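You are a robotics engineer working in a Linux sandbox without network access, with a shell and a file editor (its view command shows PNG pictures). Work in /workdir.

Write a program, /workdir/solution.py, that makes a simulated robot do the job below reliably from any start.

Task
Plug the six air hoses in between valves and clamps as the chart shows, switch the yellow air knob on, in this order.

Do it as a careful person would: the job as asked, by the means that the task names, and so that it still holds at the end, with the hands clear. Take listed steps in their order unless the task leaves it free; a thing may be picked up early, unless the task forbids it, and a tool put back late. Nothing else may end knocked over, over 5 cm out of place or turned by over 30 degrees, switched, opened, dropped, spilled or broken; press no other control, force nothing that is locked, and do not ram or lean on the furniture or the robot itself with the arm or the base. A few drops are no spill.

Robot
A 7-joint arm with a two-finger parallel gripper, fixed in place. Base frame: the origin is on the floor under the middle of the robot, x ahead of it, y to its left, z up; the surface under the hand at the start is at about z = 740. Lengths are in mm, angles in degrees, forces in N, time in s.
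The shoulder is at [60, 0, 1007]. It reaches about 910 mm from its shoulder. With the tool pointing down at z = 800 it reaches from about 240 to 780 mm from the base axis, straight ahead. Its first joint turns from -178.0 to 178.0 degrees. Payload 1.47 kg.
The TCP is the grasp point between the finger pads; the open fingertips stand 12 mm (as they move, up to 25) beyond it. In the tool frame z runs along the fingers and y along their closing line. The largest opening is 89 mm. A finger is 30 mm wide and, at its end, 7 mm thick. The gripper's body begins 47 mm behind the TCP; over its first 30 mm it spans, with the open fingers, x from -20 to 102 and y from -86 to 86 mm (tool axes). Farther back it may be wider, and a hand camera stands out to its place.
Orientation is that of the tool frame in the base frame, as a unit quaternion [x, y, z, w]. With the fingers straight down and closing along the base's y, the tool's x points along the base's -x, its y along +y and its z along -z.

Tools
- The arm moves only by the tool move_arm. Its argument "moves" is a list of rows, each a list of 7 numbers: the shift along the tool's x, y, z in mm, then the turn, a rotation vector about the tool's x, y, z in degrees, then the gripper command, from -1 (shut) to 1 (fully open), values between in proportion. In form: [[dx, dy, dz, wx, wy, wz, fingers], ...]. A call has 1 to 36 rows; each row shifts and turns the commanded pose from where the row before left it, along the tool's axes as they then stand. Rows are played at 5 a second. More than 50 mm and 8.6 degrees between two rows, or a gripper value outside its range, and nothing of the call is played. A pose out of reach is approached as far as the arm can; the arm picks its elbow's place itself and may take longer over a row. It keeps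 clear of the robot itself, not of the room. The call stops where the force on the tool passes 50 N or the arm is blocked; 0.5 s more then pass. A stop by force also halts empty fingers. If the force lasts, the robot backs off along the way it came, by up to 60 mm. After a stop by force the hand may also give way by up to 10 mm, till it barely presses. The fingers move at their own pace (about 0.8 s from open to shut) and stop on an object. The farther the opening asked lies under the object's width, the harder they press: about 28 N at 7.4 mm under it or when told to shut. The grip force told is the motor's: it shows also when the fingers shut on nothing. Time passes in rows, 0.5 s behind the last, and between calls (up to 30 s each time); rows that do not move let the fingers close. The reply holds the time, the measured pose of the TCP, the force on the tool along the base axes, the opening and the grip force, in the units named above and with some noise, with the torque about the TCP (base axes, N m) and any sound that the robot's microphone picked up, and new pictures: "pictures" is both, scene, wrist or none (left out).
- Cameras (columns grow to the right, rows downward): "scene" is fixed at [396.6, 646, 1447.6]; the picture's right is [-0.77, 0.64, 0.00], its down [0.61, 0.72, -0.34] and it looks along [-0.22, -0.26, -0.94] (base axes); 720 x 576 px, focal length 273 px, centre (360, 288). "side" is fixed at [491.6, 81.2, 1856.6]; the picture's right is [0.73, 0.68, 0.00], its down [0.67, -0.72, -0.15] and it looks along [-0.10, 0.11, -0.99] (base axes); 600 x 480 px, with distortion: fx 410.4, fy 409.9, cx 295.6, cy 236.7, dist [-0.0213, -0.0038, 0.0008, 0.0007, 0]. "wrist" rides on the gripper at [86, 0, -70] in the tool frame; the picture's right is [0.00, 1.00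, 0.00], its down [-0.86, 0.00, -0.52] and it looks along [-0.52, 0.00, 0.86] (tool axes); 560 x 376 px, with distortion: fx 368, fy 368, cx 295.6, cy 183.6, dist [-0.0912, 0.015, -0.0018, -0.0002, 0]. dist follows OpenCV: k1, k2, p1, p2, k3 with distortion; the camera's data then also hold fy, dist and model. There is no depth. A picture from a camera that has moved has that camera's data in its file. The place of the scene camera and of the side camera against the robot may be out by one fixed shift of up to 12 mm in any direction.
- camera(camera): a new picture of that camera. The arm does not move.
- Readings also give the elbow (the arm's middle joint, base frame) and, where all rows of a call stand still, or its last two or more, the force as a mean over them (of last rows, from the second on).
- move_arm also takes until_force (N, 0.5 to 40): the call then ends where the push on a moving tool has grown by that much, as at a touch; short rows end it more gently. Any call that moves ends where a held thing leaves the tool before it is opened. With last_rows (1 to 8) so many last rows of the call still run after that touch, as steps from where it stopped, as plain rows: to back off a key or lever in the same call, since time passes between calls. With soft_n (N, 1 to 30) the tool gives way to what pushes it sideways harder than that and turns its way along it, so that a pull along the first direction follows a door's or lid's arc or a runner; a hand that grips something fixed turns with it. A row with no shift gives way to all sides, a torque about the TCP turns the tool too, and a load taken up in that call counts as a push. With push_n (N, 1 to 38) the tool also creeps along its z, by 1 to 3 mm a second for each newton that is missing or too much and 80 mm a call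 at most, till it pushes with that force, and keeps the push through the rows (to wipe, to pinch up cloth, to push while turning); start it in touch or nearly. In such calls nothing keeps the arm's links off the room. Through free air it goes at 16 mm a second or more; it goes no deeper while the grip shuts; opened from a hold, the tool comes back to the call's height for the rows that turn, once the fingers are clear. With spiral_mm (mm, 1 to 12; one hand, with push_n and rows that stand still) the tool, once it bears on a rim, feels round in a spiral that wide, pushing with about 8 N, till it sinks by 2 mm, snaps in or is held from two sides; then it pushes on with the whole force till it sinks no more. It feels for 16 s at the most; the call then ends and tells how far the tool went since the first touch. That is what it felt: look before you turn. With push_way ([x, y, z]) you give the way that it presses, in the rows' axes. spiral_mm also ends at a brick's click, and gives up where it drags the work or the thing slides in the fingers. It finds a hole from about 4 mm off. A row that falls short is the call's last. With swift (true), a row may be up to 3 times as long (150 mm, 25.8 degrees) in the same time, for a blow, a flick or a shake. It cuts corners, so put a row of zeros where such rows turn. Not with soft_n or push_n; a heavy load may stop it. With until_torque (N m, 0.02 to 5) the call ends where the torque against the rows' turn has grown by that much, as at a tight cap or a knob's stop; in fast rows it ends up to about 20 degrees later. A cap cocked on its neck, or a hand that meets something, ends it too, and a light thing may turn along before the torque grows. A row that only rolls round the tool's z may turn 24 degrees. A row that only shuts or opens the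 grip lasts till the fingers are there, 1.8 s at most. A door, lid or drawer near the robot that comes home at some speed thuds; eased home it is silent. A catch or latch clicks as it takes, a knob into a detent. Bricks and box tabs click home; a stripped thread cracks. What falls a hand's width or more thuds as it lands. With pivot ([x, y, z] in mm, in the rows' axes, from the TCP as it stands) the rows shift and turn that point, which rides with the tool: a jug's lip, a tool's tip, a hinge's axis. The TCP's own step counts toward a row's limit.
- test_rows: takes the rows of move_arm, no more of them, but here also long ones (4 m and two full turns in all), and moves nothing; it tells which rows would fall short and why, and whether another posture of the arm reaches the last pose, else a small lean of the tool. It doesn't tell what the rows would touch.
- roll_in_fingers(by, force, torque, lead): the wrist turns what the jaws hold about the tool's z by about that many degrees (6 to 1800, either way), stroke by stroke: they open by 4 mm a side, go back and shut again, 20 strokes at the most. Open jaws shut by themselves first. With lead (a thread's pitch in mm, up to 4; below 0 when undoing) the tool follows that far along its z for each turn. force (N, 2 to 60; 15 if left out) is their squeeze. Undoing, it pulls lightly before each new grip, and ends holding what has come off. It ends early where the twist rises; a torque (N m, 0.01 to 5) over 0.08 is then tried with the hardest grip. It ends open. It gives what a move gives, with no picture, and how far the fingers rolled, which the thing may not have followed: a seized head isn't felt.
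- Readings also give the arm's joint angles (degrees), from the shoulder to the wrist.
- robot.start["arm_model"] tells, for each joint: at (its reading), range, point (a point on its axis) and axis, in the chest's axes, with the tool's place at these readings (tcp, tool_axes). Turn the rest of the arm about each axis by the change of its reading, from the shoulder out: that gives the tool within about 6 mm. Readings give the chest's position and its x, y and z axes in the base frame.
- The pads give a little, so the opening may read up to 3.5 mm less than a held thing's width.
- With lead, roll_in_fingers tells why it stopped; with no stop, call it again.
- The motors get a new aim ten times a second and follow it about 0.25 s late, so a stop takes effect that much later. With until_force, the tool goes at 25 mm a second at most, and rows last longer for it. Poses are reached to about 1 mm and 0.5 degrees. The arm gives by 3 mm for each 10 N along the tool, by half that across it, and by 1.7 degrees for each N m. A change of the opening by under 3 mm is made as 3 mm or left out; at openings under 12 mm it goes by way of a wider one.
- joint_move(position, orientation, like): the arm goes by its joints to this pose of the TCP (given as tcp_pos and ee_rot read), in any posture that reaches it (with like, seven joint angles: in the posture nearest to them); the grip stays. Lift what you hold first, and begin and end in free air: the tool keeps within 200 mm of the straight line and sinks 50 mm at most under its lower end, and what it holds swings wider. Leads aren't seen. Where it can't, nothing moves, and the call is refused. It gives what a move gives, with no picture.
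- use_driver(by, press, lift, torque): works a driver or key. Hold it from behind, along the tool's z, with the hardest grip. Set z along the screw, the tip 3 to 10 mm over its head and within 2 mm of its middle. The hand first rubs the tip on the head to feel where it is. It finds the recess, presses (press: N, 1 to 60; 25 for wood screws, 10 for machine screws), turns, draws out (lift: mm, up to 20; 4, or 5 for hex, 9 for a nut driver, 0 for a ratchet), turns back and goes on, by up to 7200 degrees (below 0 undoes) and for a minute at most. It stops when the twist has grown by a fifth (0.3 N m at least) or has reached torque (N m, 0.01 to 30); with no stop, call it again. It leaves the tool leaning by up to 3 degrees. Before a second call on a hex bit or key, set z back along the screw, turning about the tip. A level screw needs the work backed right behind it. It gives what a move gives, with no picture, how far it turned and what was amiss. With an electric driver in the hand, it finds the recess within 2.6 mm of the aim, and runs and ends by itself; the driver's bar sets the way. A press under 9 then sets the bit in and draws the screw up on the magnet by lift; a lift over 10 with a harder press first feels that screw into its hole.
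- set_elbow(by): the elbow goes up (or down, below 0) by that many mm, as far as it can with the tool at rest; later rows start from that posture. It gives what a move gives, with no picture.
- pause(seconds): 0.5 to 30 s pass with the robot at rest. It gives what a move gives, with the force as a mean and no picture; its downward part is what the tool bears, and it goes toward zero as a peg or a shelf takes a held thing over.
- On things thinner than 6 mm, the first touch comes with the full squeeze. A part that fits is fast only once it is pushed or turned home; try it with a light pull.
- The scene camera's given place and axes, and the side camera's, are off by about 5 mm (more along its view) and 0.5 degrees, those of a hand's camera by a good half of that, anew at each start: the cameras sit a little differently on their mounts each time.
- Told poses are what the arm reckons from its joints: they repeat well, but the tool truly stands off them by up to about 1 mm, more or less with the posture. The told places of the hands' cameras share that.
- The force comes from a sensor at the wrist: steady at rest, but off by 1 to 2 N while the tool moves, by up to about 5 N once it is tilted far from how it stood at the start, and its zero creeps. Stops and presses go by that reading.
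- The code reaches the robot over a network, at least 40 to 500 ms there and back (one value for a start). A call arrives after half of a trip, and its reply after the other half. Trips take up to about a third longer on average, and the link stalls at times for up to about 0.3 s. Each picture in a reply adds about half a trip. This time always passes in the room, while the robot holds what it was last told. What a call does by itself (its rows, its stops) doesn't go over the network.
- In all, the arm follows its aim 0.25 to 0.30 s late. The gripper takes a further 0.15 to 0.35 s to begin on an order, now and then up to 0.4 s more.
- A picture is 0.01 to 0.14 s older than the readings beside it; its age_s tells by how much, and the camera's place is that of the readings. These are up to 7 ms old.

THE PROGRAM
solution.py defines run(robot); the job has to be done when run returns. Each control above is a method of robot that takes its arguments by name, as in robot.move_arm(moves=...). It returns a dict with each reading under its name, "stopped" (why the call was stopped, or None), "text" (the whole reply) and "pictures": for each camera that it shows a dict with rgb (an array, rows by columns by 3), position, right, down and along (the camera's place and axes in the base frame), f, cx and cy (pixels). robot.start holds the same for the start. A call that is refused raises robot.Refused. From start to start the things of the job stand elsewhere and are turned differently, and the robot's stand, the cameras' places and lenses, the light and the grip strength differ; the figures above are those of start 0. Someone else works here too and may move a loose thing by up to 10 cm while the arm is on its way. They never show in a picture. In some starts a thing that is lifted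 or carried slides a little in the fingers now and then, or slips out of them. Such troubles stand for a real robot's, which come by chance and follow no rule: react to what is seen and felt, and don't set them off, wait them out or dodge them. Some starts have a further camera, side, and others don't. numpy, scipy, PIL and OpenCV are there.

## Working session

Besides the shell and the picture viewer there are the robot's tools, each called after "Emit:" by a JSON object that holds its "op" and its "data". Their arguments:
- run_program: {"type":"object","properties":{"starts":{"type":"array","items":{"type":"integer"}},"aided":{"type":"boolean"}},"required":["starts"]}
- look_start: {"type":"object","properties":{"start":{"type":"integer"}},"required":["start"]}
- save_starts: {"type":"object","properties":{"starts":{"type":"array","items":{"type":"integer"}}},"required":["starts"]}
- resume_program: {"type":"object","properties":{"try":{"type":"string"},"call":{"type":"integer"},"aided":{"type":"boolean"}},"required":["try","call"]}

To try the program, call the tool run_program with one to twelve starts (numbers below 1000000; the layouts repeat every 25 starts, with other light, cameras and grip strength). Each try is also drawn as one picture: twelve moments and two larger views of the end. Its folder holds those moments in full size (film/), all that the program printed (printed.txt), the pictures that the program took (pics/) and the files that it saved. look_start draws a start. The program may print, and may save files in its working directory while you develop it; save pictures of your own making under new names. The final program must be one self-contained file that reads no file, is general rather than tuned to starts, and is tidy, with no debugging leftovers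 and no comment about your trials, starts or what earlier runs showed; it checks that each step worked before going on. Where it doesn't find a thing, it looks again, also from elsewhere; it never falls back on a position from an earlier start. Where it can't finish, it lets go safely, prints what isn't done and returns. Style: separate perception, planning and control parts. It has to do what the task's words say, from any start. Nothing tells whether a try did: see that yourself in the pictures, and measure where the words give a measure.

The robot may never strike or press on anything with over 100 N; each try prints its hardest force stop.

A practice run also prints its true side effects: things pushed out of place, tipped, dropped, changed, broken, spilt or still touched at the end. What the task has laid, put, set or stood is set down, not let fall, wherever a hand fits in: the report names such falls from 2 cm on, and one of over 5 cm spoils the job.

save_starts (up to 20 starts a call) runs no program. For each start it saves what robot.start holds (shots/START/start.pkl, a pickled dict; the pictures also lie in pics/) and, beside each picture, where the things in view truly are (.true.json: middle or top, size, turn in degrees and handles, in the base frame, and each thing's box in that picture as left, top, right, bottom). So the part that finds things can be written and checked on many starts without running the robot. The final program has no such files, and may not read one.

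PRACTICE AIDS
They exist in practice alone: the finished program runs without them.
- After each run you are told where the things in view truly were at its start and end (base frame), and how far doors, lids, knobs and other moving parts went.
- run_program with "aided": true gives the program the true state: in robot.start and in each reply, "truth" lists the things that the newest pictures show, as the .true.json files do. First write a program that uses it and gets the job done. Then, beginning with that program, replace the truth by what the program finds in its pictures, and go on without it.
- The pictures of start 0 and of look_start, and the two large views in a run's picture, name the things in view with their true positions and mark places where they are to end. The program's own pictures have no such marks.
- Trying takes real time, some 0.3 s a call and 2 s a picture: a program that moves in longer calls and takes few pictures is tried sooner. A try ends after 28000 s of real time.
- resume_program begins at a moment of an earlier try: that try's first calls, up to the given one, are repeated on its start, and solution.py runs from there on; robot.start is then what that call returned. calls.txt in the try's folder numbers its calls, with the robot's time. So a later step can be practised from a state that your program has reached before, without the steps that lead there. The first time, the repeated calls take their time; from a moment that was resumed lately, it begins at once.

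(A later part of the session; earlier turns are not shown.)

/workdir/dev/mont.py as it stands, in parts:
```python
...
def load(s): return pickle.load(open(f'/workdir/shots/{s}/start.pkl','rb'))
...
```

View /workdir/tmp/side0.png

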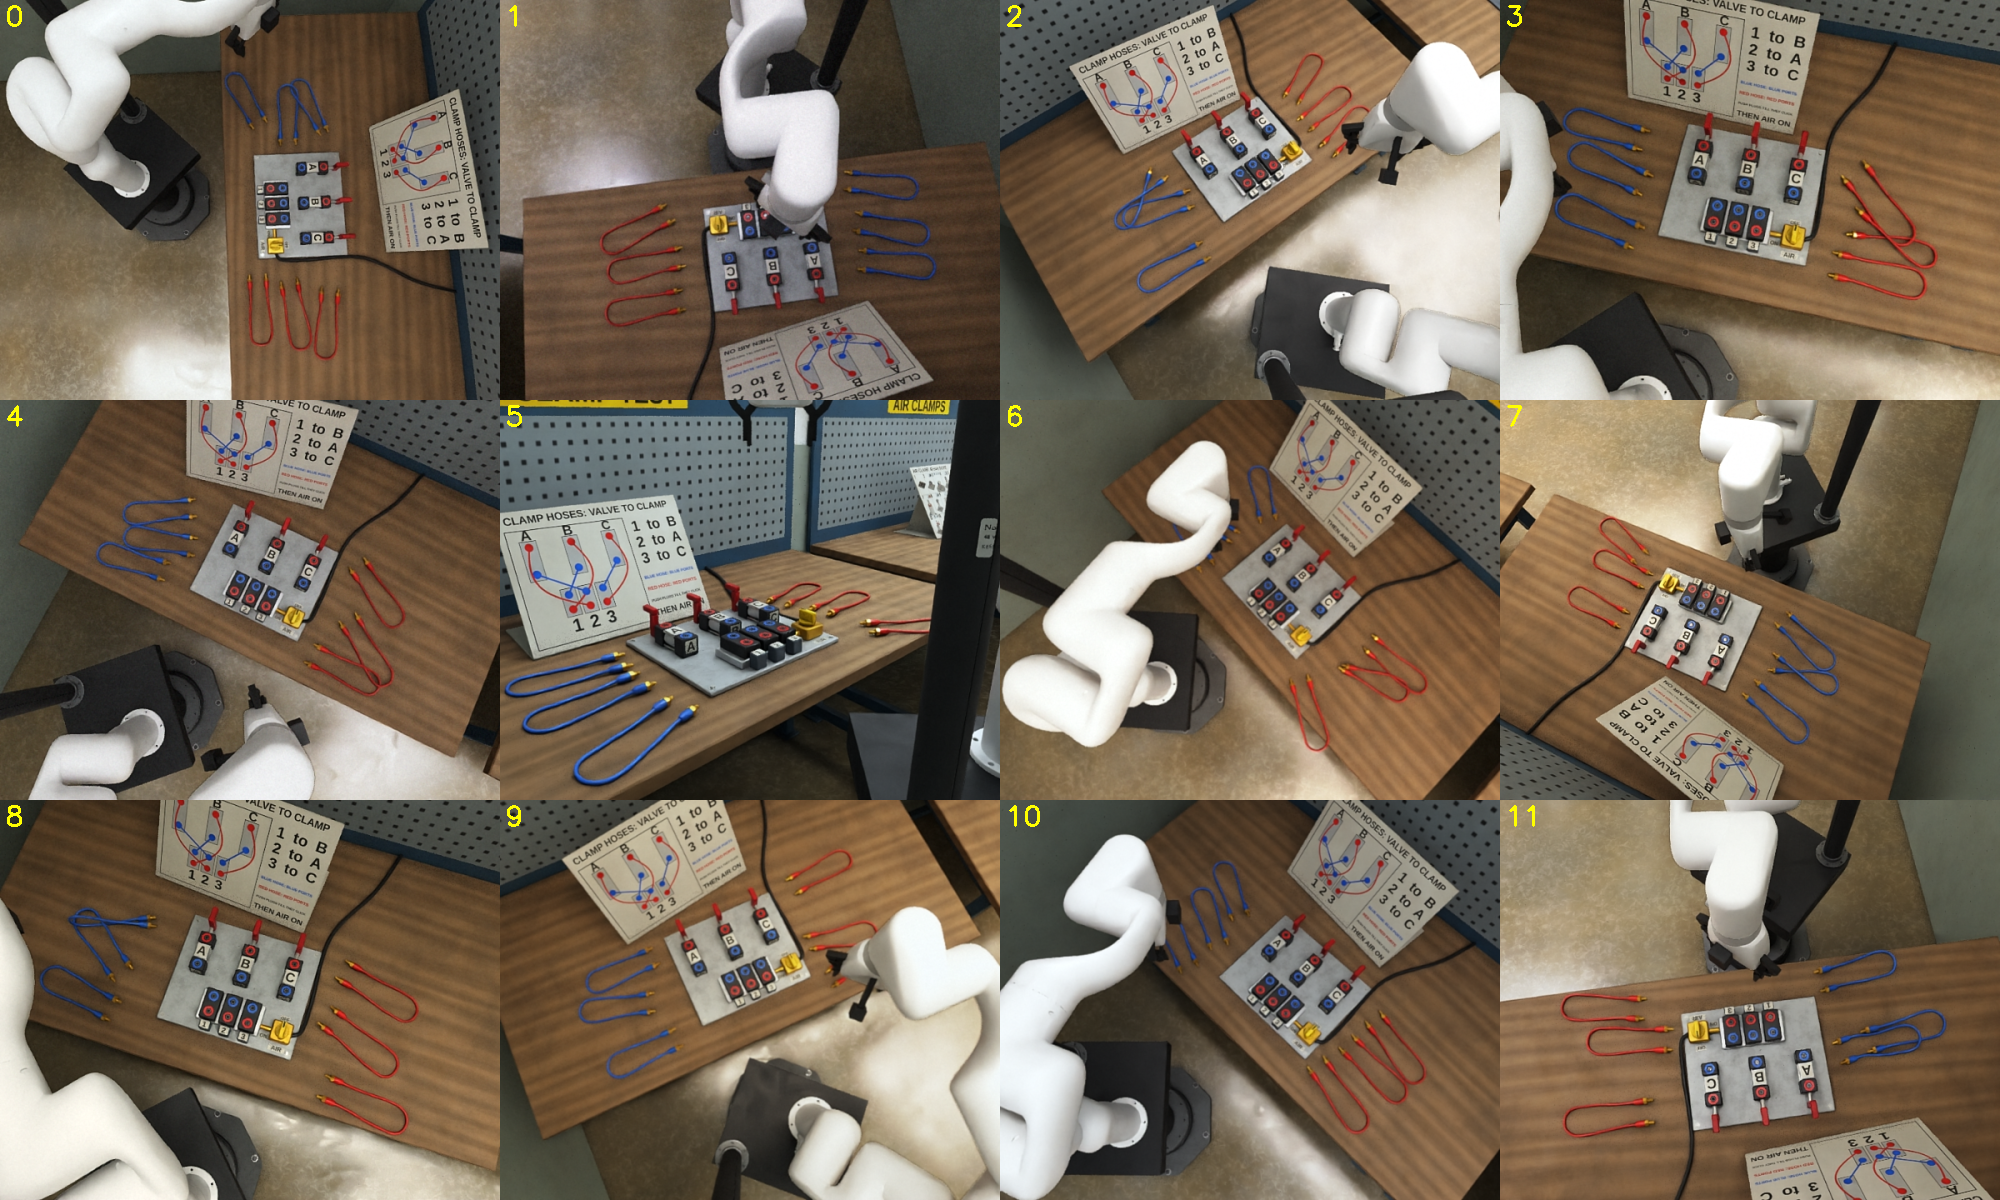

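View /workdir/tmp/side1.png

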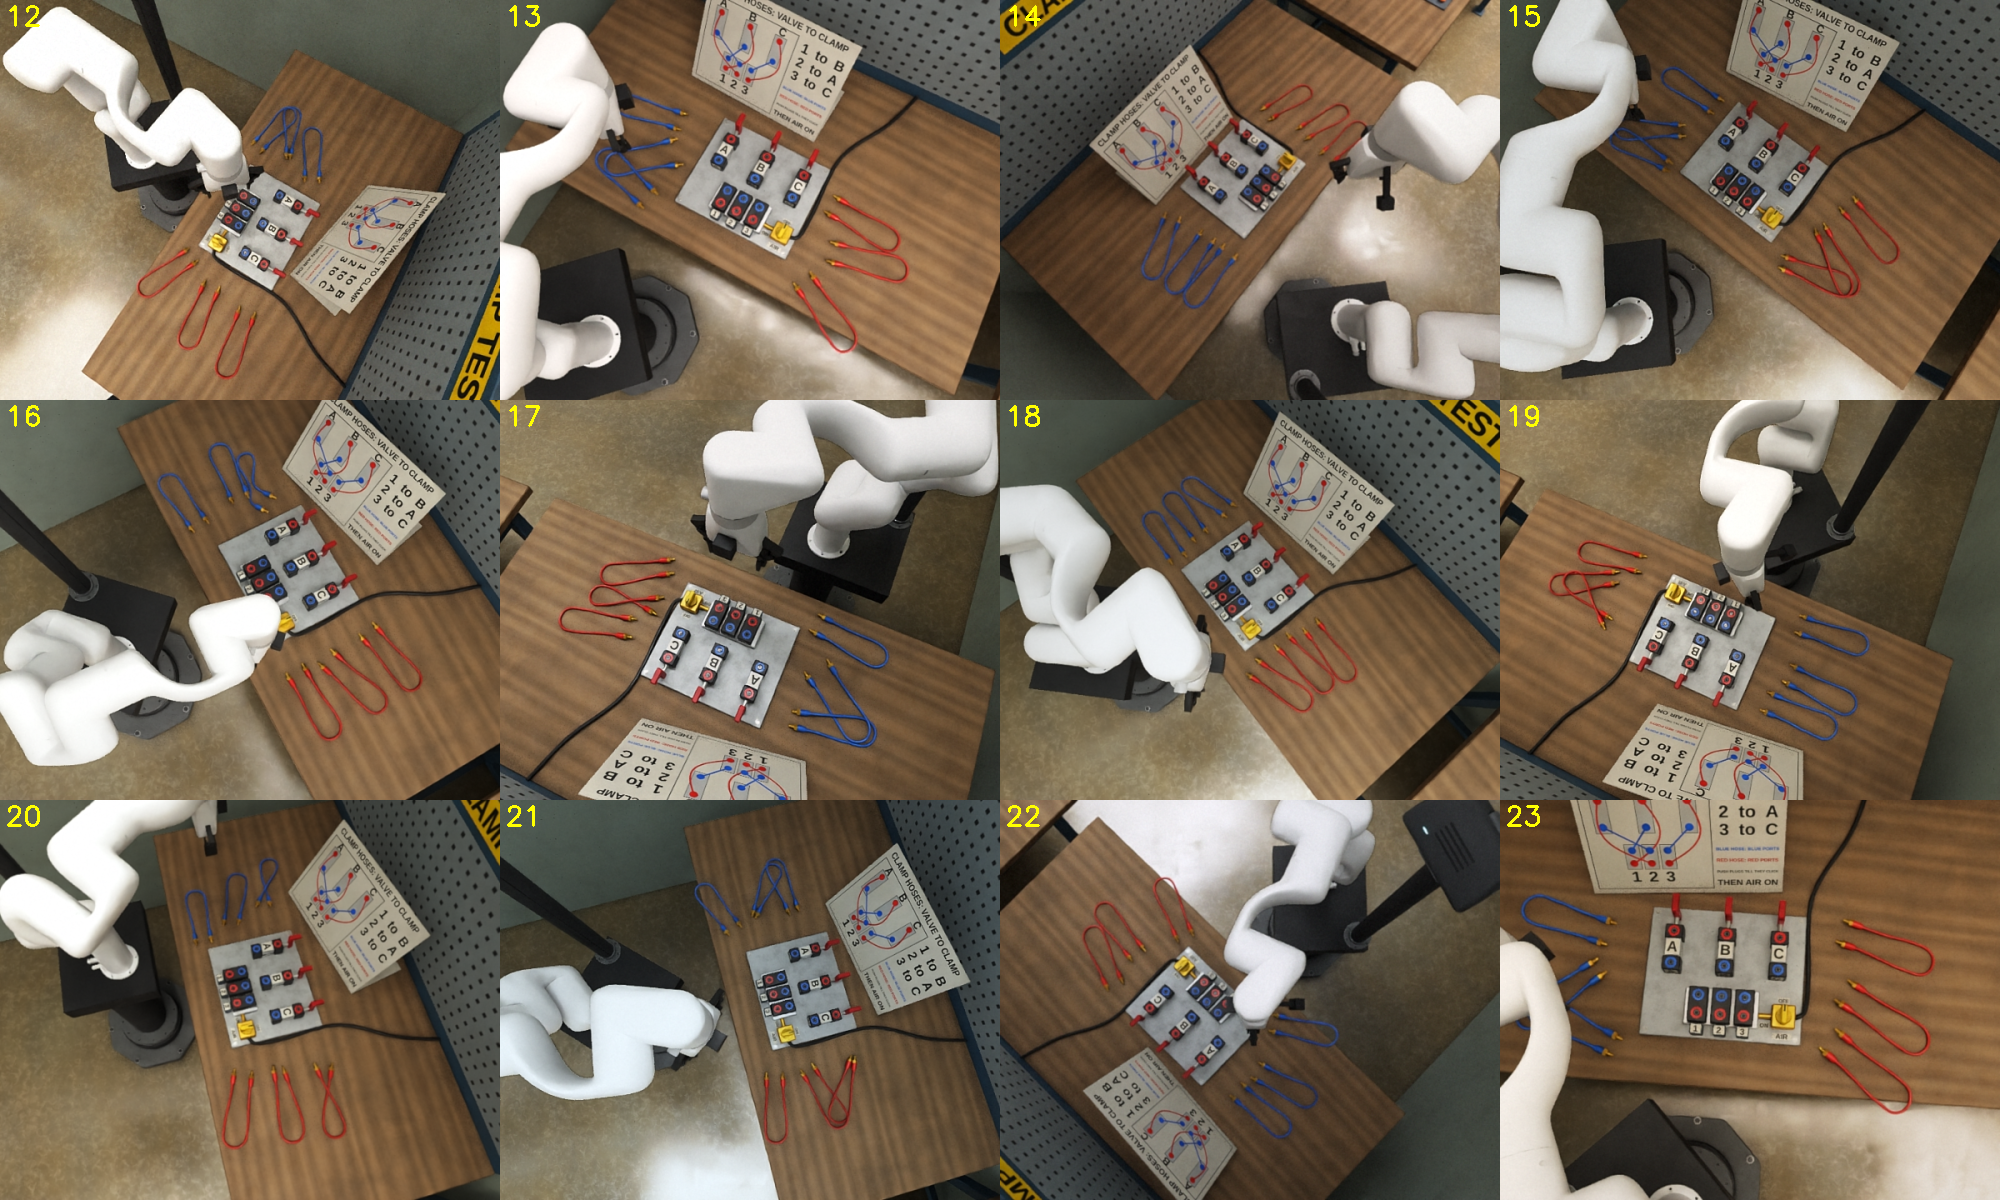

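```bash
cd /workdir/dev; cat > stats.py <<'E'
import json,glob,numpy as np
names=set()
for s in range(40):
    T={}
    for f in glob.glob(f'/workdir/shots/{s}/pics/*.true.json'):
        for t in json.load(open(f))['things']:
            names.add(t['name']); T[(t['name'],tuple(t['centre']))]=t
    P=[np.array(k[1]) for k in T if 'plug' in k[0]]
    P=np.array(P); r=np.hypot(P[:,0]-60,P[:,1])
    b=np.array([k[1] for k in T if k[0]=='blue hose plug']); rd=np.array([k[1] for k in T if k[0]=='red hose plug'])
    c=(b.mean(0)+rd.mean(0))/2; d=rd.mean(0)-b.mean(0)
    print(s,len(P),'r %.0f..%.0f'%(r.min(),r.max()),'z',P[:,2].min(),P[:,2].max(),'centre',c.round(),'rc %.0f az %.0f'%(np.hypot(c[0]-60,c[1]),np.degrees(np.arctan2(c[1],c[0]-60))),'fwd %.0f'%(np.degrees(np.arctan2(d[1],d[0]))+90), 'tilts',sorted(t['tilt'] for k,t in T.items() if 'plug' in k[0])[::11])
print(names)
E
python3 stats.py; python3 - <<'E'
import cv2
a=cv2.imread('/workdir/shots/5/pics/000_side.png'); b=cv2.imread('/workdir/shots/23/pics/000_side.png')
a=cv2.resize(a[180:400,100:450],None,fx=4,fy=4,interpolation=cv2.INTER_CUBIC)
cv2.imwrite('/workdir/tmp/a.png',a)
E
```

```text
0 10 r 437..672 z 748.0 749.0 centre [481. 274. 748.] rc 503 az 33 fwd 36 tilts [87]
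1 10 r 403..634 z 748.0 748.0 centre [376. 301. 748.] rc 437 az 44 fwd 43 tilts [90]
2 10 r 415..701 z 748.0 749.0 centre [445. 309. 748.] rc 494 az 39 fwd 39 tilts [89]
3 10 r 347..633 z 748.0 750.0 centre [454. 237. 748.] rc 460 az 31 fwd 40 tilts [88]
4 10 r 427..677 z 748.0 749.0 centre [481. 271. 748.] rc 501 az 33 fwd 38 tilts [88]
5 10 r 431..696 z 748.0 748.0 centre [391. 364. 748.] rc 492 az 48 fwd 39 tilts [90]
6 10 r 382..656 z 748.0 749.0 centre [412. 260. 748.] rc 438 az 37 fwd 34 tilts [87]
7 10 r 473..720 z 748.0 749.0 centre [412. 346. 748.] rc 494 az 45 fwd 33 tilts [90]
8 10 r 375..679 z 747.0 749.0 centre [322. 346. 748.] rc 434 az 53 fwd 39 tilts [75]
9 10 r 390..668 z 748.0 749.0 centre [362. 315. 748.] rc 436 az 46 fwd 34 tilts [86]
10 10 r 454..702 z 748.0 748.0 centre [459. 347. 748.] rc 529 az 41 fwd 43 tilts [90]
11 10 r 371..611 z 748.0 748.0 centre [425. 277. 748.] rc 459 az 37 fwd 37 tilts [90]
12 10 r 395..642 z 748.0 749.0 centre [369. 305. 748.] rc 434 az 45 fwd 40 tilts [86]
13 10 r 368..671 z 748.0 749.0 centre [506. 220. 748.] rc 497 az 26 fwd 37 tilts [86]
14 10 r 404..671 z 748.0 748.0 centre [506. 221. 748.] rc 498 az 26 fwd 34 tilts [90]
15 10 r 438..700 z 748.0 749.0 centre [415. 330. 748.] rc 485 az 43 fwd 38 tilts [86]
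16 10 r 444..666 z 748.0 748.0 centre [421. 338. 748.] rc 495 az 43 fwd 42 tilts [90]
17 10 r 247..558 z 748.0 749.0 centre [ 419. -148.  748.] rc 388 az -22 fwd -7 tilts [86]
18 10 r 369..654 z 748.0 748.0 centre [452. 243. 748.] rc 461 az 32 fwd 35 tilts [90]
19 10 r 403..659 z 748.0 748.0 centre [394. 290. 748.] rc 442 az 41 fwd 38 tilts [90]
20 10 r 258..642 z 748.0 750.0 centre [ 436. -206.  748.] rc 429 az -29 fwd -5 tilts [90]
21 10 r 457..708 z 748.0 749.0 centre [459. 333. 748.] rc 520 az 40 fwd 41 tilts [88]
22 10 r 398..722 z 748.0 748.0 centre [375. 377. 748.] rc 491 az 50 fwd 39 tilts [90]
23 10 r 364..639 z 748.0 749.0 centre [411. 275. 748.] rc 446 az 38 fwd 40 tilts [89]
24 10 r 476..739 z 748.0 748.0 centre [474. 349. 748.] rc 541 az 40 fwd 39 tilts [90]
25 10 r 437..672 z 748.0 749.0 centre [481. 274. 748.] rc 503 az 33 fwd 36 tilts [87]
26 10 r 403..634 z 748.0 748.0 centre [376. 301. 748.] rc 437 az 44 fwd 43 tilts [90]
27 10 r 415..701 z 748.0 749.0 centre [445. 309. 748.] rc 494 az 39 fwd 39 tilts [89]
28 10 r 347..633 z 748.0 750.0 centre [454. 237. 748.] rc 460 az 31 fwd 40 tilts [88]
29 10 r 427..677 z 748.0 749.0 centre [481. 271. 748.] rc 501 az 33 fwd 38 tilts [88]
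30 10 r 431..696 z 748.0 748.0 centre [391. 364. 748.] rc 492 az 48 fwd 39 tilts [90]
31 10 r 382..656 z 748.0 749.0 centre [412. 260. 748.] rc 438 az 37 fwd 34 tilts [87]
32 10 r 473..720 z 748.0 749.0 centre [412. 346. 748.] rc 494 az 45 fwd 33 tilts [90]
33 10 r 375..679 z 747.0 749.0 centre [322. 346. 748.] rc 434 az 53 fwd 39 tilts [75]
34 10 r 390..668 z 748.0 749.0 centre [362. 315. 748.] rc 436 az 46 fwd 34 tilts [86]
35 10 r 454..702 z 748.0 748.0 centre [459. 347. 748.] rc 529 az 41 fwd 43 tilts [90]
36 10 r 371..611 z 748.0 748.0 centre [425. 277. 748.] rc 459 az 37 fwd 37 tilts [90]
37 10 r 395..642 z 748.0 749.0 centre [369. 305. 748.] rc 434 az 45 fwd 40 tilts [86]
38 10 r 368..671 z 748.0 749.0 centre [506. 220. 748.] rc 497 az 26 fwd 37 tilts [86]
39 10 r 404..671 z 748.0 748.0 centre [506. 221. 748.] rc 498 az 26 fwd 34 tilts [90]
{'blue hose plug', 'red hose plug', 'red air hose', 'blue air hose'}
```

View /workdir/tmp/a.png

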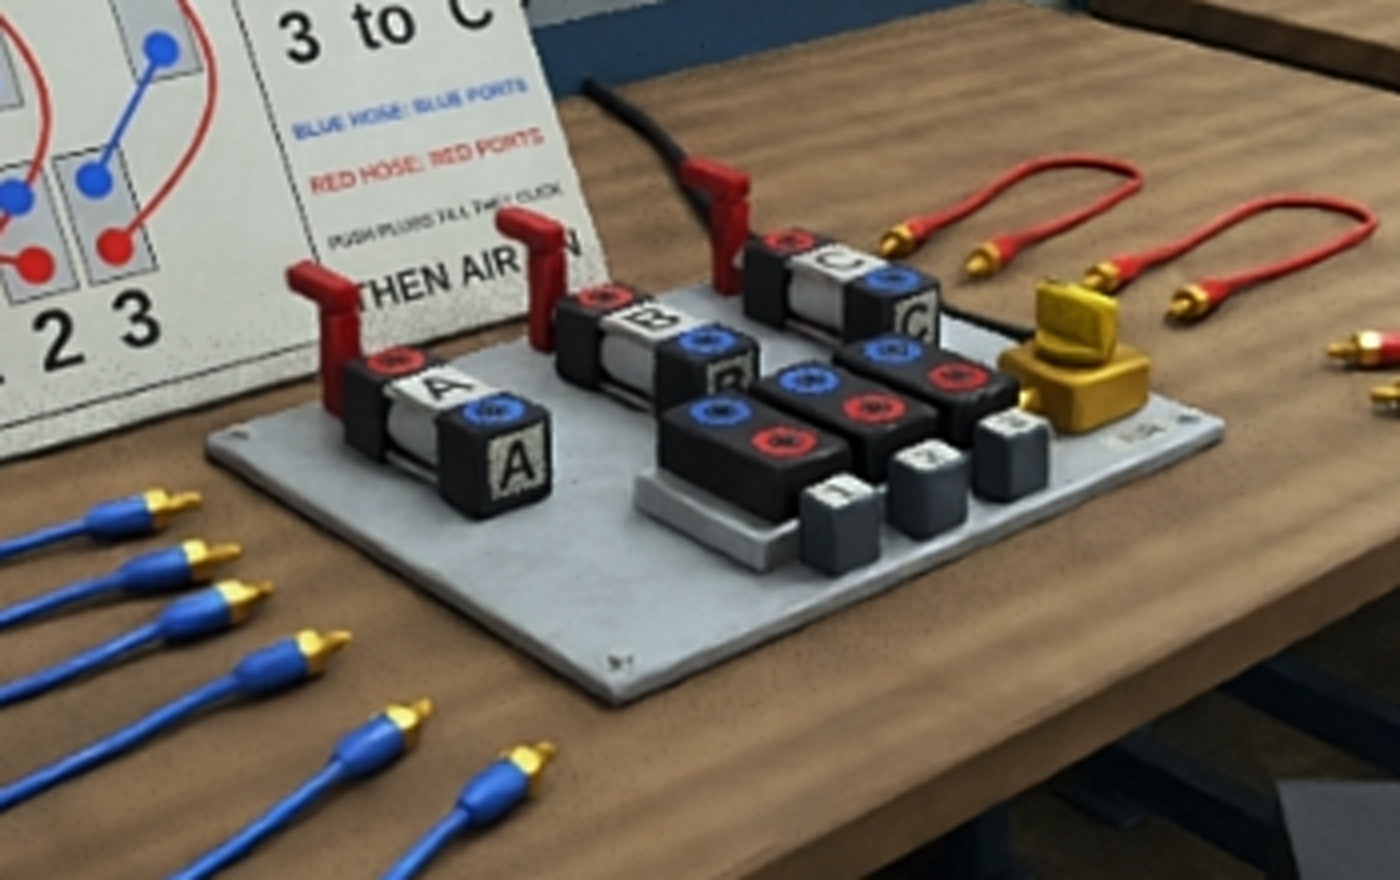

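```bash
cd /workdir/dev; cat > base.py <<'E'
import numpy as np, cv2, pickle, time
from scipy.spatial.transform import Rotation as Rot

UP = np.array([0., 0., 1.])
def unit(v):
    v = np.asarray(v, float); return v / (np.linalg.norm(v) + 1e-12)
def heading(deg):
    a = np.radians(deg); return np.array([np.cos(a), np.sin(a), 0.])
def tool_frame(z, x_hint):
    z = unit(z); x = unit(x_hint - np.dot(x_hint, z) * z)
    return np.column_stack([x, np.cross(z, x), z])
def lean_frame(az, tilt):
    """fingers point down and by tilt toward heading az; camera on the upper side when tilt<0"""
    h = heading(az); t = np.radians(tilt)
    z = -UP * np.cos(t) + h * np.sin(t)
    x = -h * np.cos(t) - UP * np.sin(t)
    return np.column_stack([x, np.cross(z, x), z])

class Cam:
    def __init__(s, p):
        s.rgb = p.get('rgb'); s.pos = np.array(p['position'], float)
        R = np.array([p['right'], p['down'], p['along']], float)
        u, _, vt = np.linalg.svd(R); s.R = u @ vt
        s.K = np.array([[p['f'], 0, p['cx']], [0, p.get('fy', p['f']), p['cy']], [0, 0, 1.]])
        s.dist = np.array(p.get('dist', np.zeros(5)), float)
    def project(s, P):
        P = np.asarray(P, float); q = (P.reshape(-1, 3) - s.pos) @ s.R.T
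        x, y = q[:, 0] / q[:, 2], q[:, 1] / q[:, 2]
        k1, k2, p1, p2, k3 = s.dist; r2 = x * x + y * y
        g = 1 + r2 * (k1 + r2 * (k2 + r2 * k3))
        u = x * g + 2 * p1 * x * y + p2 * (r2 + 2 * x * x); v = y * g + p1 * (r2 + 2 * y * y) + 2 * p2 * x * y
        return np.stack([u * s.K[0, 0] + s.K[0, 2], v * s.K[1, 1] + s.K[1, 2]], -1).reshape(P.shape[:-1] + (2,))
    def rays(s, uv):
        uv = np.asarray(uv, float); n = cv2.undistortPoints(uv.reshape(-1, 1, 2), s.K, s.dist).reshape(-1, 2)
        d = np.column_stack([n, np.ones(len(n))]) @ s.R
        return (d / np.linalg.norm(d, axis=1, keepdims=True)).reshape(uv.shape[:-1] + (3,))
    def on_plane(s, uv, z):
        d = s.rays(uv); return s.pos + d * ((z - s.pos[2]) / d[..., 2])[..., None]

class Arm:
    def __init__(s, robot):
        s.robot = robot; s.take(robot.start); s.p, s.R = s.mp.copy(), s.mR.copy(); s.grip = 1.0
    def take(s, r):
        s.last = r; s.mp = np.array(r['tcp_pos'], float); s.mR = Rot.from_quat(r['ee_rot']).as_matrix()
    def rows(s, p, R, step=45., turn=8.):
        dp = np.asarray(p, float) - s.p; rv = Rot.from_matrix(s.R.T @ R).as_rotvec()
        n = int(max(1, np.ceil(np.linalg.norm(dp) / step), np.ceil(np.degrees(np.linalg.norm(rv)) / turn)))
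        out = []
        for i in range(n):
            Ri = s.R @ Rot.from_rotvec(rv * i / n).as_matrix()
            out.append([*(Ri.T @ dp / n), *np.degrees(rv / n), s.grip])
        return [[float(v) for v in r] for r in out]
    def go(s, p, R=None, step=45., turn=8., pictures='none', **kw):
        R = s.R if R is None else R
        rows = s.rows(p, R, step, turn)
        for i in range(0, len(rows), 36):
            r = s.robot.move_arm(moves=rows[i:i + 36], pictures=pictures if i + 36 >= len(rows) else 'none', **kw)
            s.take(r)
            if r['stopped']: break
        s.p, s.R = np.array(p, float), R
        if r['stopped']: s.p, s.R = s.mp.copy(), s.mR.copy()
        return r
    def fingers(s, g, pictures='none'):
        s.grip = g; r = s.robot.move_arm(moves=[[0, 0, 0, 0, 0, 0, g]], pictures=pictures); s.take(r); return r
E
cat > e1.py <<'E'
def run(robot):
    a = Arm(robot); out = []
    def rep(r, tag):
        print('---', tag, '\n', r['text'], '\nerr', (a.mp - a.p).round(2), np.degrees(Rot.from_matrix(a.R.T @ a.mR).as_rotvec()).round(2)); out.append(r)
    c = np.array([485., 268, 785]); az = 42
    def camat(cp, R): return cp - R @ np.array([86., 0, -70])
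    R = lean_frame(az, -31)
    rep(a.go(camat(c + [0, 0, 330], R), R, pictures='both'), 'top')
    rep(a.go(camat(c + [0, 0, 220], R), R, pictures='wrist'), 'top2')
    rep(a.go(camat(c + [0, 0, 170] - 60 * heading(az), R), R, pictures='wrist'), 'top3')
    rep(a.go(camat(c + [0, 0, 170] + 60 * heading(az), R), R, pictures='wrist'), 'top4')
    R = lean_frame(az, 10)
    rep(a.go(c + [0, 0, 170], R, pictures='wrist'), 'chart')
    R = lean_frame(az, 0)
    rep(a.go(c + [0, 0, 90] - 60 * heading(az), R, pictures='wrist'), 'low')
    R = lean_frame(az + 90, -31)
    rep(a.go(c + [0, 0, 170], R), 'x')
    rep(a.go(camat(np.array([360., 490, 900]), R), R, pictures='both'), 'plugs')
    rep(a.fingers(-0.6, 'both'), 'f')
    rep(a.fingers(-1, 'both'), 'f')
    r = robot.camera(camera='side'); print(r.keys())
    pickle.dump(out, open('e1.pkl', 'wb'))
E
cat > mk.sh <<'E'
#!/bin/bash
cd /workdir/dev; cat "$@" > /workdir/solution.py; python3 -m py_compile /workdir/solution.py
E
chmod +x mk.sh; ./mk.sh base.py e1.py
```

```text
(no output)
```

Emit:
{"op": "run_program", "data": {"starts": [0], "aided": true}}

```text
start 0: the program ran to its end; ended at 23 s after 11 calls; force stops 0; side effects: none; picture: runs/003_start0/film.png
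truly, at the start (base frame, mm): blue air hose middle [123.0, 468.0, 744.0]; blue hose plug middle [221.0, 406.0, 748.0], turned -54.0 degrees; blue hose plug middle [238.0, 455.0, 748.0], turned 25.0 degrees; blue air hose middle [276.0, 537.0, 746.0]; blue hose plug middle [333.0, 434.0, 748.0], turned -115.0 degrees; blue hose plug middle [369.0, 471.0, 748.0], turned -138.0 degrees; blue air hose middle [303.0, 601.0, 746.0]; blue hose plug middle [402.0, 543.0, 749.0], turned -145.0 degrees; blue hose plug middle [413.0, 572.0, 748.0], turned -88.0 degrees; red air hose middle [672.0, -39.0, 744.0]; red hose plug middle [573.0, 20.0, 748.0], turned 2.0 degrees; red hose plug middle [609.0, 58.0, 748.0], turned -84.0 degrees; red air hose middle [767.0, 29.0, 744.0]; red hose plug middle [662.0, 74.0, 748.0], turned 17.0 degrees; red hose plug middle [690.0, 117.0, 748.0], turned -65.0 degrees; red air hose middle [851.0, 70.0, 744.0]
truly, at the end (base frame, mm): blue air hose middle [123.0, 468.0, 744.0]; blue hose plug middle [221.0, 406.0, 748.0], turned -54.0 degrees; blue hose plug middle [238.0, 455.0, 748.0], turned 25.0 degrees; blue air hose middle [276.0, 537.0, 746.0]; blue hose plug middle [333.0, 434.0, 748.0], turned -115.0 degrees; blue hose plug middle [369.0, 471.0, 748.0], turned -138.0 degrees; blue air hose middle [303.0, 601.0, 746.0]; blue hose plug middle [402.0, 543.0, 749.0], turned -145.0 degrees; blue hose plug middle [413.0, 572.0, 748.0], turned -88.0 degrees; red air hose middle [672.0, -39.0, 744.0]; red hose plug middle [573.0, 20.0, 748.0], turned 2.0 degrees; red hose plug middle [609.0, 58.0, 748.0], turned -84.0 degrees; red air hose middle [767.0, 29.0, 744.0]; red hose plug middle [662.0, 74.0, 748.0], turned 17.0 degrees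; red hose plug middle [690.0, 117.0, 748.0], turned -65.0 degrees; red air hose middle [851.0, 70.0, 744.0]
[-0.1, -0.0, 1006.9]
chest axes: [[1.0, 0.0, 0.0], [0.0, 1.0, 0.0], [0.0, 0.0, 1.0]] 
err [-16.91  -6.25  -0.5 ] [ 0.03 -0.72  0.67]
--- x 
 time_s: 17.4
tcp_pos: [444.8, 240.0, 912.8]
ee_rot: [-0.656, 0.742, -0.126, -0.049]
contact_force: [0.1, -0.3, -0.1]
moment: [0.04, -0.03, 0.01]
finger_gap: 88.7
grasp_force: 0.2
joint angles: [-25.3, 91.3, 115.0, 114.4, -86.8, 127.7, -175.5]
elbow: [346.1, -82.0, 1023.1]
out of reach, approached as far as the arm can: row 7 (row 7: joint 7 at its end (1 is at the shoulder); short by 8.0 mm and 8.0 degrees)
joints allow a turn about the tool's z of: [350.0, 0.0]
chest position: [-0.1, -0.0, 1006.9]
chest axes: [[1.0, 0.0, 0.0], [0.0, 1.0, 0.0], [0.0, 0.0, 1.0]] 
err [-40.2 -28.  -42.2] [-12.27 -13.11  47.11]
--- plugs 
 time_s: 18.4
tcp_pos: [452.6, 267.4, 905.0]
ee_rot: [-0.653, 0.745, -0.127, -0.056]
contact_force: [0.3, -0.3, 0.0]
moment: [0.05, 0.01, 0.01]
finger_gap: 88.7
grasp_force: 0.0
joint angles: [-21.5, 87.0, 110.7, 109.0, -85.8, 123.6, -175.4]
elbow: [349.0, -61.1, 1041.0]
out of reach, approached as far as the arm can: row 1 (row 1: joint 7 at its end (1 is at the shoulder); short by 12.0 mm and 1.0 degrees)
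joints allow a turn about the tool's z of: [350.0, 0.0]
chest position: [-0.1, -0.0, 1006.9]
chest axes: [[1.0, 0.0, 0.0], [0.0, 1.0, 0.0], [0.0, 0.0, 1.0]] 
err [ 117.8  -250.59  109.29] [-13.07 -12.63  47.36]
--- f 
 time_s: 20.7
tcp_pos: [452.8, 267.3, 905.7]
ee_rot: [-0.653, 0.745, -0.126, -0.054]
contact_force: [0.0, -0.2, 0.1]
mean force: [-0.02, -0.17, 0.07]
moment: [0.04, -0.03, 0.01]
finger_gap: 17.7
grasp_force: 0.1
joint angles: [-21.7, 87.0, 110.8, 109.2, -85.9, 123.4, -175.4]
elbow: [349.0, -62.0, 1041.0]
joints allow a turn about the tool's z of: [350.0, 0.0]
chest position: [-0.1, -0.0, 1006.9]
chest axes: [[1.0, 0.0, 0.0], [0.0, 1.0, 0.0], [0.0, 0.0, 1.0]] 
err [ 118.   -250.69  109.99] [-12.91 -12.83  47.42]
--- f 
 time_s: 22.4
tcp_pos: [452.8, 267.3, 905.7]
ee_rot: [-0.653, 0.745, -0.126, -0.054]
contact_force: [-0.1, -0.2, 0.0]
mean force: [-0.04, -0.22, 0.08]
moment: [0.03, -0.05, 0.02]
finger_gap: 0.0
grasp_force: 22.4
joint angles: [-21.7, 87.0, 110.8, 109.2, -85.9, 123.4, -175.4]
elbow: [349.0, -62.0, 1041.0]
joints allow a turn about the tool's z of: [350.0, 0.0]
chest position: [-0.1, -0.0, 1006.9]
chest axes: [[1.0, 0.0, 0.0], [0.0, 1.0, 0.0], [0.0, 0.0, 1.0]] 
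err [ 118.   -250.69  109.99] [-12.91 -12.83  47.42]
dict_keys(['stopped', 'text', 'taken', 'truth', 'pictures'])
```

```bash
cd /workdir/runs/003_start0; ls . pics film; grep -E "^---|joint angles|out of|err|tcp_pos" printed.txt | head -40; cat calls.txt | cut -c1-200
```

```text
.:
calls.txt
e1.pkl
film
film.png
pics
printed.txt
solution.py

film:
00_0s.png
01_4s.png
02_4s.png
03_11s.png
04_17s.png
05_17s.png
06_18s.png
07_18s.png
08_21s.png
09_22s.png
10_22s.png
11_23s.png

pics:
000_scene.json
000_scene.png
000_side.json
000_side.png
000_wrist.json
000_wrist.png
001_scene.json
001_scene.png
001_wrist.json
001_wrist.png
002_wrist.json
002_wrist.png
003_wrist.json
003_wrist.png
004_wrist.json
004_wrist.png
006_wrist.json
006_wrist.png
007_wrist.json
007_wrist.png
010_scene.json
010_scene.png
010_wrist.json
010_wrist.png
011_scene.json
011_scene.png
011_wrist.json
011_wrist.png
012_scene.json
012_scene.png
012_wrist.json
012_wrist.png
013_side.json
013_side.png
--- top 
tcp_pos: [505.6, 297.4, 1012.4]
joint angles: [23.8, 58.7, 51.3, 26.7, -41.3, 133.4, -175.4]
out of reach, approached as far as the arm can: row 9 (row 9: joint 7 at its end (1 is at the shoulder); short by 7.0 mm and 1.0 degrees)
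err [-7.39  4.2   1.69] [-0.02 -0.48  0.84]
--- top2 
tcp_pos: [508.9, 296.2, 902.9]
joint angles: [4.5, 63.8, 69.3, 57.3, -48.6, 117.8, -162.7]
err [-4.09  3.    2.19] [-0.12 -0.52  0.81]
--- top3 
tcp_pos: [464.0, 257.1, 851.6]
joint angles: [-12.0, 61.2, 72.9, 85.1, -46.9, 105.5, -155.7]
err [-4.4   4.05  0.89] [-0.22 -0.56  0.79]
--- top4 
tcp_pos: [542.6, 325.0, 852.3]
joint angles: [24.4, 75.2, 57.8, 25.3, -52.7, 121.0, -174.9]
out of reach, approached as far as the arm can: row 3 (row 3: joint 7 at its end (1 is at the shoulder); short by 16.0 mm and 0.0 degrees)
err [-14.98  -8.35   1.59] [-0.05 -0.63  0.72]
--- chart 
tcp_pos: [467.1, 260.7, 955.6]
joint angles: [-50.8, 56.9, 104.5, 121.4, -60.8, 75.1, -147.2]
err [-17.9  -7.3   0.6] [ 0.51 -0.77  0.68]
--- low 
tcp_pos: [423.5, 221.6, 874.5]
joint angles: [-53.5, 58.4, 98.1, 129.9, -60.8, 75.2, -146.2]
err [-16.91  -6.25  -0.5 ] [ 0.03 -0.72  0.67]
--- x 
tcp_pos: [444.8, 240.0, 912.8]
joint angles: [-25.3, 91.3, 115.0, 114.4, -86.8, 127.7, -175.5]
out of reach, approached as far as the arm can: row 7 (row 7: joint 7 at its end (1 is at the shoulder); short by 8.0 mm and 8.0 degrees)
err [-40.2 -28.  -42.2] [-12.27 -13.11  47.11]
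--- plugs 
tcp_pos: [452.6, 267.4, 905.0]
joint angles: [-21.5, 87.0, 110.7, 109.0, -85.8, 123.6, -175.4]
out of reach, approached as far as the arm can: row 1 (row 1: joint 7 at its end (1 is at the shoulder); short by 12.0 mm and 1.0 degrees)
err [ 117.8  -250.59  109.29] [-13.07 -12.63  47.36]
--- f 
tcp_pos: [452.8, 267.3, 905.7]
joint angles: [-21.7, 87.0, 110.8, 109.2, -85.9, 123.4, -175.4]
err [ 118.   -250.69  109.99] [-12.91 -12.83  47.42]
1 3.6 s move_arm
2 6.2 s move_arm
3 8.3 s move_arm
4 11.0 s move_arm
5 13.3 s move_arm
6 15.0 s move_arm
7 17.4 s move_arm
8 18.4 s move_arm
9 20.7 s move_arm
10 22.4 s move_arm
11 23.0 s camera
```

```bash
cd /workdir/dev; cat > grid.py <<'E'
import sys,cv2,numpy as np
# grid.py out cols scale files...
out,cols,sc=sys.argv[1],int(sys.argv[2]),float(sys.argv[3]); ims=[]
for f in sys.argv[4:]:
    im=cv2.imread(f); im=cv2.resize(im,None,fx=sc,fy=sc,interpolation=cv2.INTER_CUBIC if sc>1 else cv2.INTER_AREA)
    cv2.putText(im,f.split('/')[-1][:-4],(3,14),0,0.5,(0,255,255),1); ims.append(im)
h=max(i.shape[0] for i in ims); w=max(i.shape[1] for i in ims)
rows=-(-len(ims)//cols); M=np.zeros((h*rows,w*cols,3),np.uint8)
for k,i in enumerate(ims): M[k//cols*h:k//cols*h+i.shape[0],k%cols*w:k%cols*w+i.shape[1]]=i
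cv2.imwrite('/workdir/tmp/'+out+'.png',M)
E
cd ../runs/003_start0/pics; python3 /workdir/dev/grid.py a 2 1.6 001_wrist.png 003_wrist.png 004_wrist.png 006_wrist.png 007_wrist.png 011_wrist.png
```

```text
(no output)
```

View /workdir/tmp/a.png

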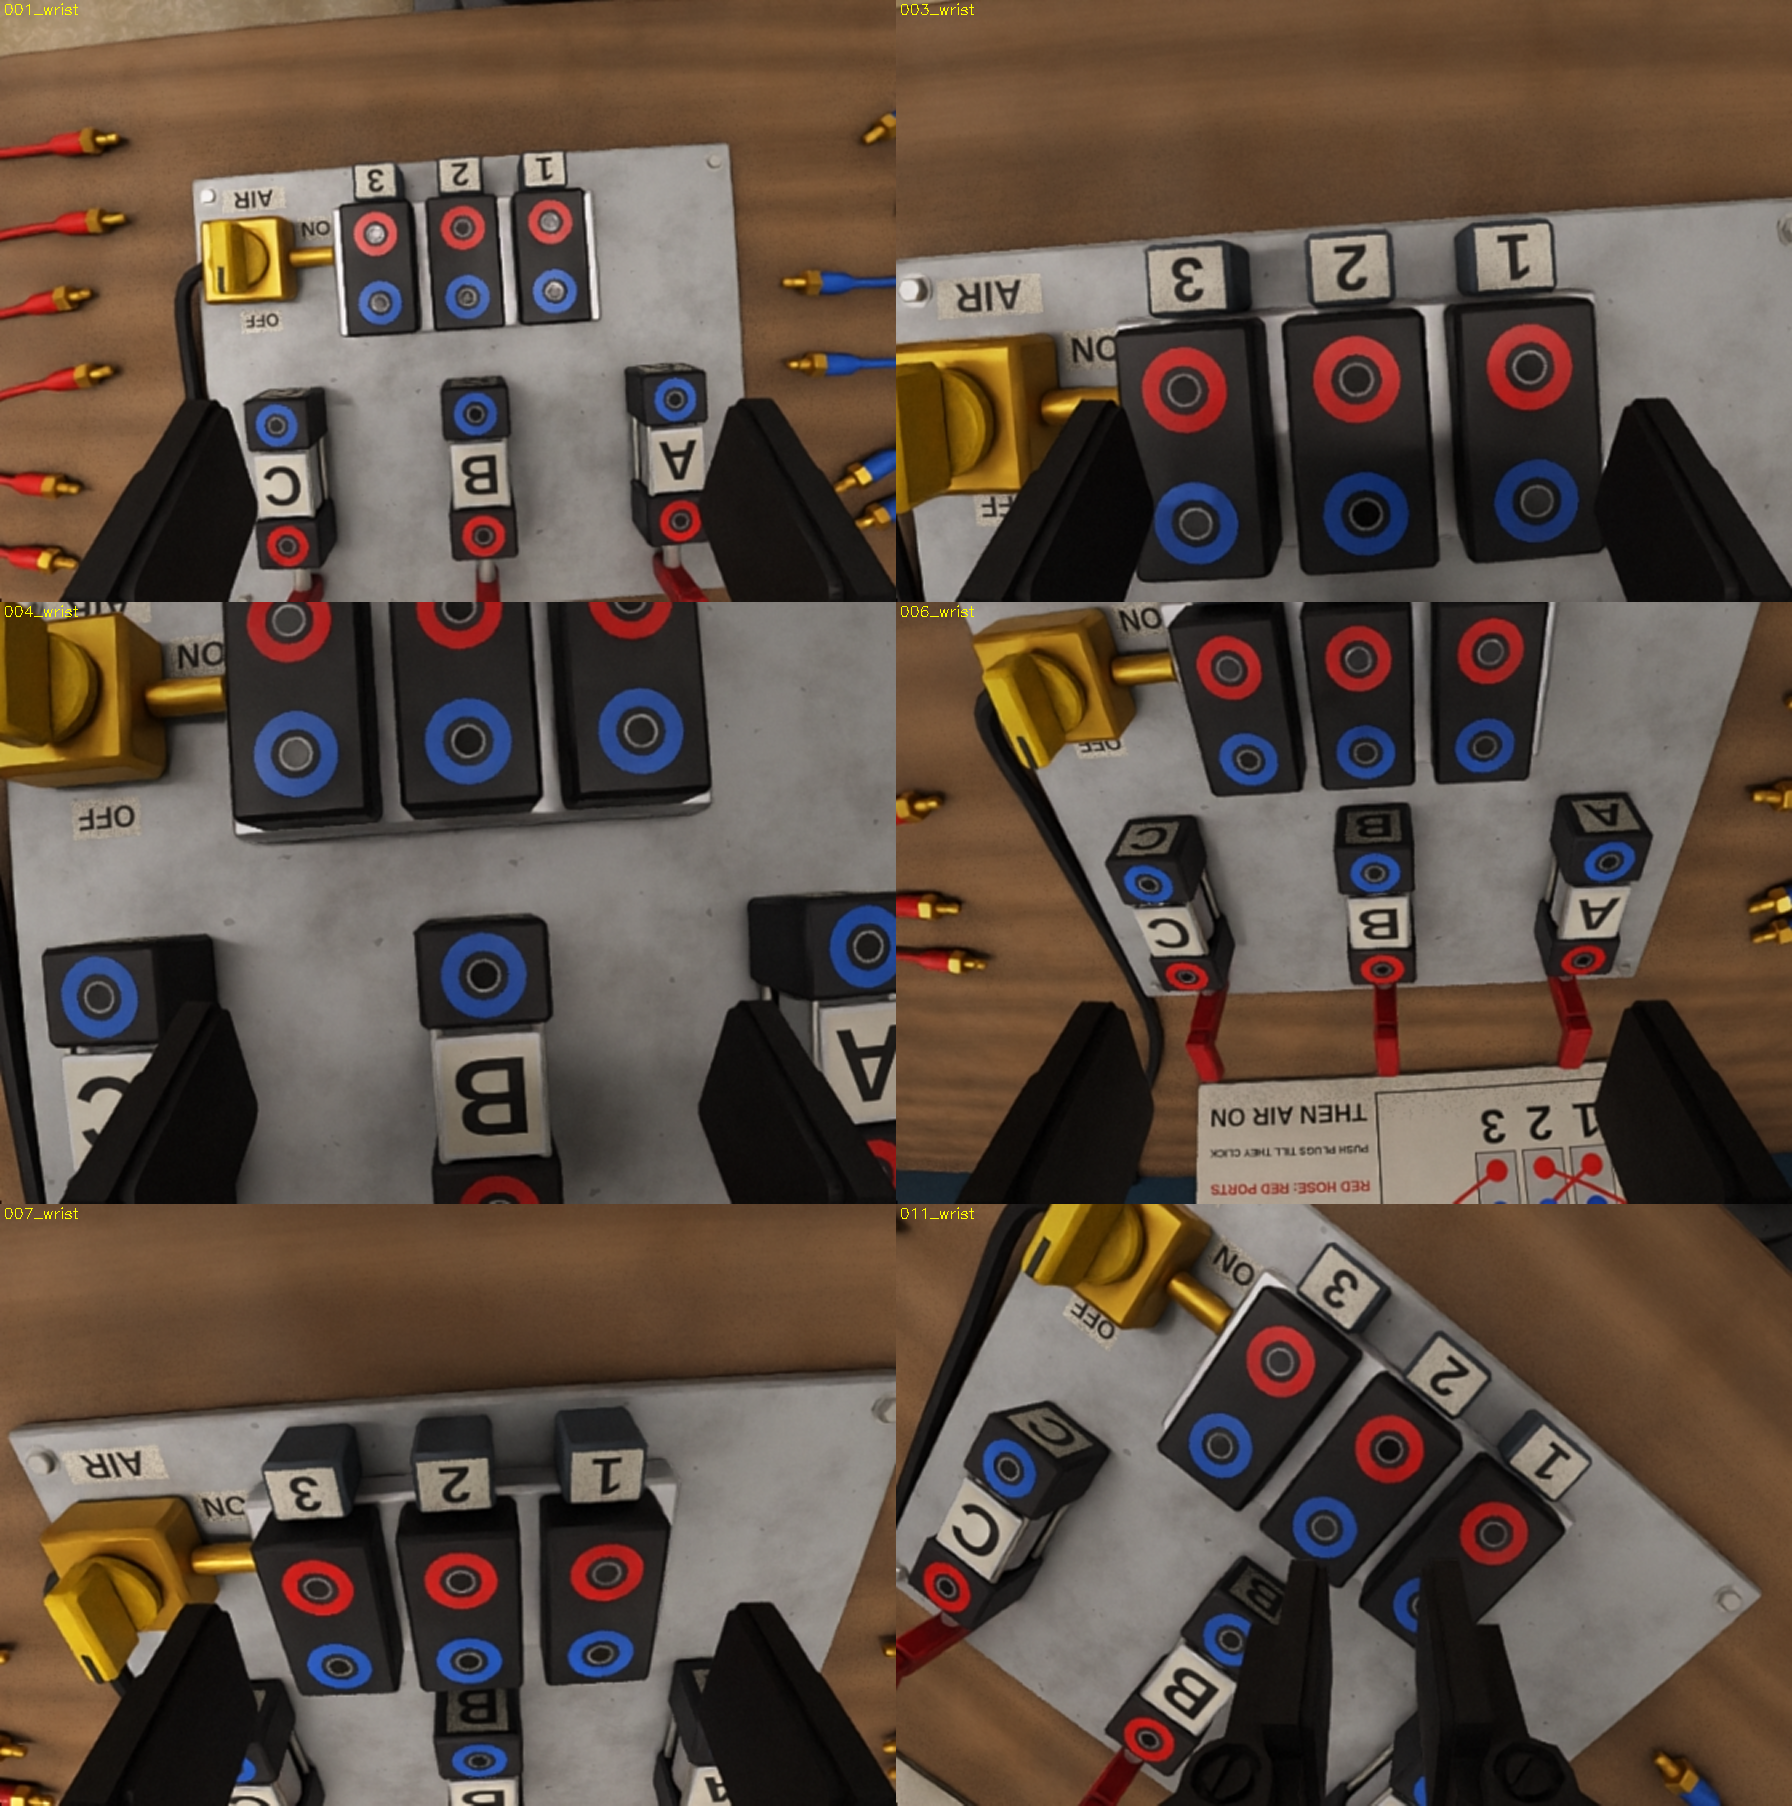

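```bash
cd /workdir/dev; cat > tri.py <<'E'
from base import *
from scipy.optimize import least_squares
out=pickle.load(open('/workdir/runs/003_start0/e1.pkl','rb'))
print(out[0].keys()); print(out[0]['truth'][:2] if isinstance(out[0]['truth'],list) else out[0]['truth'].keys())
cams=[Cam(r['pictures']['wrist']) for r in out if 'wrist' in r.get('pictures',{})]
def rings(c):
    im=c.rgb.astype(float); r,g,b=im[...,0],im[...,1],im[...,2]
    res=[]
    for name,m in (('r',(r>2.0*g)&(r>70)&(r>2*b)),('b',(b>1.7*r)&(b>50))):
        cs,h=cv2.findContours(m.astype(np.uint8),cv2.RETR_CCOMP,cv2.CHAIN_APPROX_NONE)
        for k,cn in enumerate(cs):
            if h[0][k][3]<0 and h[0][k][2]>=0 and len(cn)>30:
                e=cv2.fitEllipse(cn); A=cv2.contourArea(cn)
                if abs(A/(np.pi*e[1][0]*e[1][1]/4)-1)<0.03: res.append((name,np.array(e[0]),e[1]))
    return res
obs={}
ref=[cams[0].on_plane(e[1],785) for e in rings(cams[0])]
for c in cams:
    for n,uv,sz in rings(c):
        P=c.on_plane(uv,785); k=np.argmin([np.linalg.norm(P-q) for q in ref])
        if np.linalg.norm(P-ref[k])<15: obs.setdefault(k,[]).append((c,uv,n,sz))
PP=[]
for k,o in obs.items():
    f=lambda P: np.concatenate([c.project(P)-uv for c,uv,_,_ in o])
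    s=least_squares(f,ref[k]); PP.append(s.x)
    c,uv,n,sz=o[1]; print(n,len(o),s.x.round(1),np.abs(s.fun).max().round(2),'dia',(max(sz)+1)*((s.x-c.pos)@c.R[2])/368)
PP=np.array(PP)
for az in (44,45,46,47):
    print(az); print(np.column_stack([(PP-PP.mean(0))@heading(az),(PP-PP.mean(0))@heading(az+90)]).round(1).tolist())
E
python3 tri.py; cd ../runs/003_start0/; python3 - <<'E'
import cv2,numpy as np
L=[]
for f,(x,y) in [('../../shots/2/pics/000_scene.png',(330,10)),('../../shots/5/pics/000_scene.png',(220,10)),('../../shots/6/pics/000_scene.png',(310,10)),('pics/001_scene.png',(170,120)),('pics/010_scene.png',(170,150)),('pics/012_scene.png',(170,150))]:
    im=cv2.imread(f)[y:y+170,x:x+170]; im=(255*(im/255.)**0.6).astype(np.uint8); L.append(cv2.resize(im,None,fx=3.2,fy=3.2,interpolation=cv2.INTER_CUBIC))
cv2.imwrite('/workdir/tmp/a.png',np.vstack([np.hstack(L[:3]),np.hstack(L[3:])]))
E
```

```text
dict_keys(['stopped', 'text', 'time_s', 'tcp_pos', 'ee_rot', 'contact_force', 'moment', 'finger_gap', 'grasp_force', 'joint angles', 'elbow', 'out of reach, approached as far as the arm can', "joints allow a turn about the tool's z of", 'chest position', 'chest axes', 'truth', 'pictures'])
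[{'name': 'blue air hose', 'centre': [123.0, 468.0, 744.0], 'corners': [[49.0, 470.0, 743.0], [201.0, 413.0, 748.0], [218.0, 462.0, 748.0], [65.0, 513.0, 743.0]], 'top_z': 748.0}, {'name': 'blue hose plug', 'centre': [221.0, 406.0, 748.0], 'size': [17.0, 15.0, 46.0], 'yaw': -54.0, 'tilt': 90, 'foot_top_z': [740.0, 757.0]}]
r 5 [660.5 287.7 790.2] 1.53 dia 26.391822333629005
r 3 [579.8 367.4 791. ] 0.48 dia 24.585839130809834Traceback (most recent call last):
  File "/workdir/dev/tri.py", line 26, in <module>
    c,uv,n,sz=o[1]; print(n,len(o),s.x.round(1),np.abs(s.fun).max().round(2),'dia',(max(sz)+1)*((s.x-c.pos)@c.R[2])/368)
              ~^^^
IndexError: list index out of range
```

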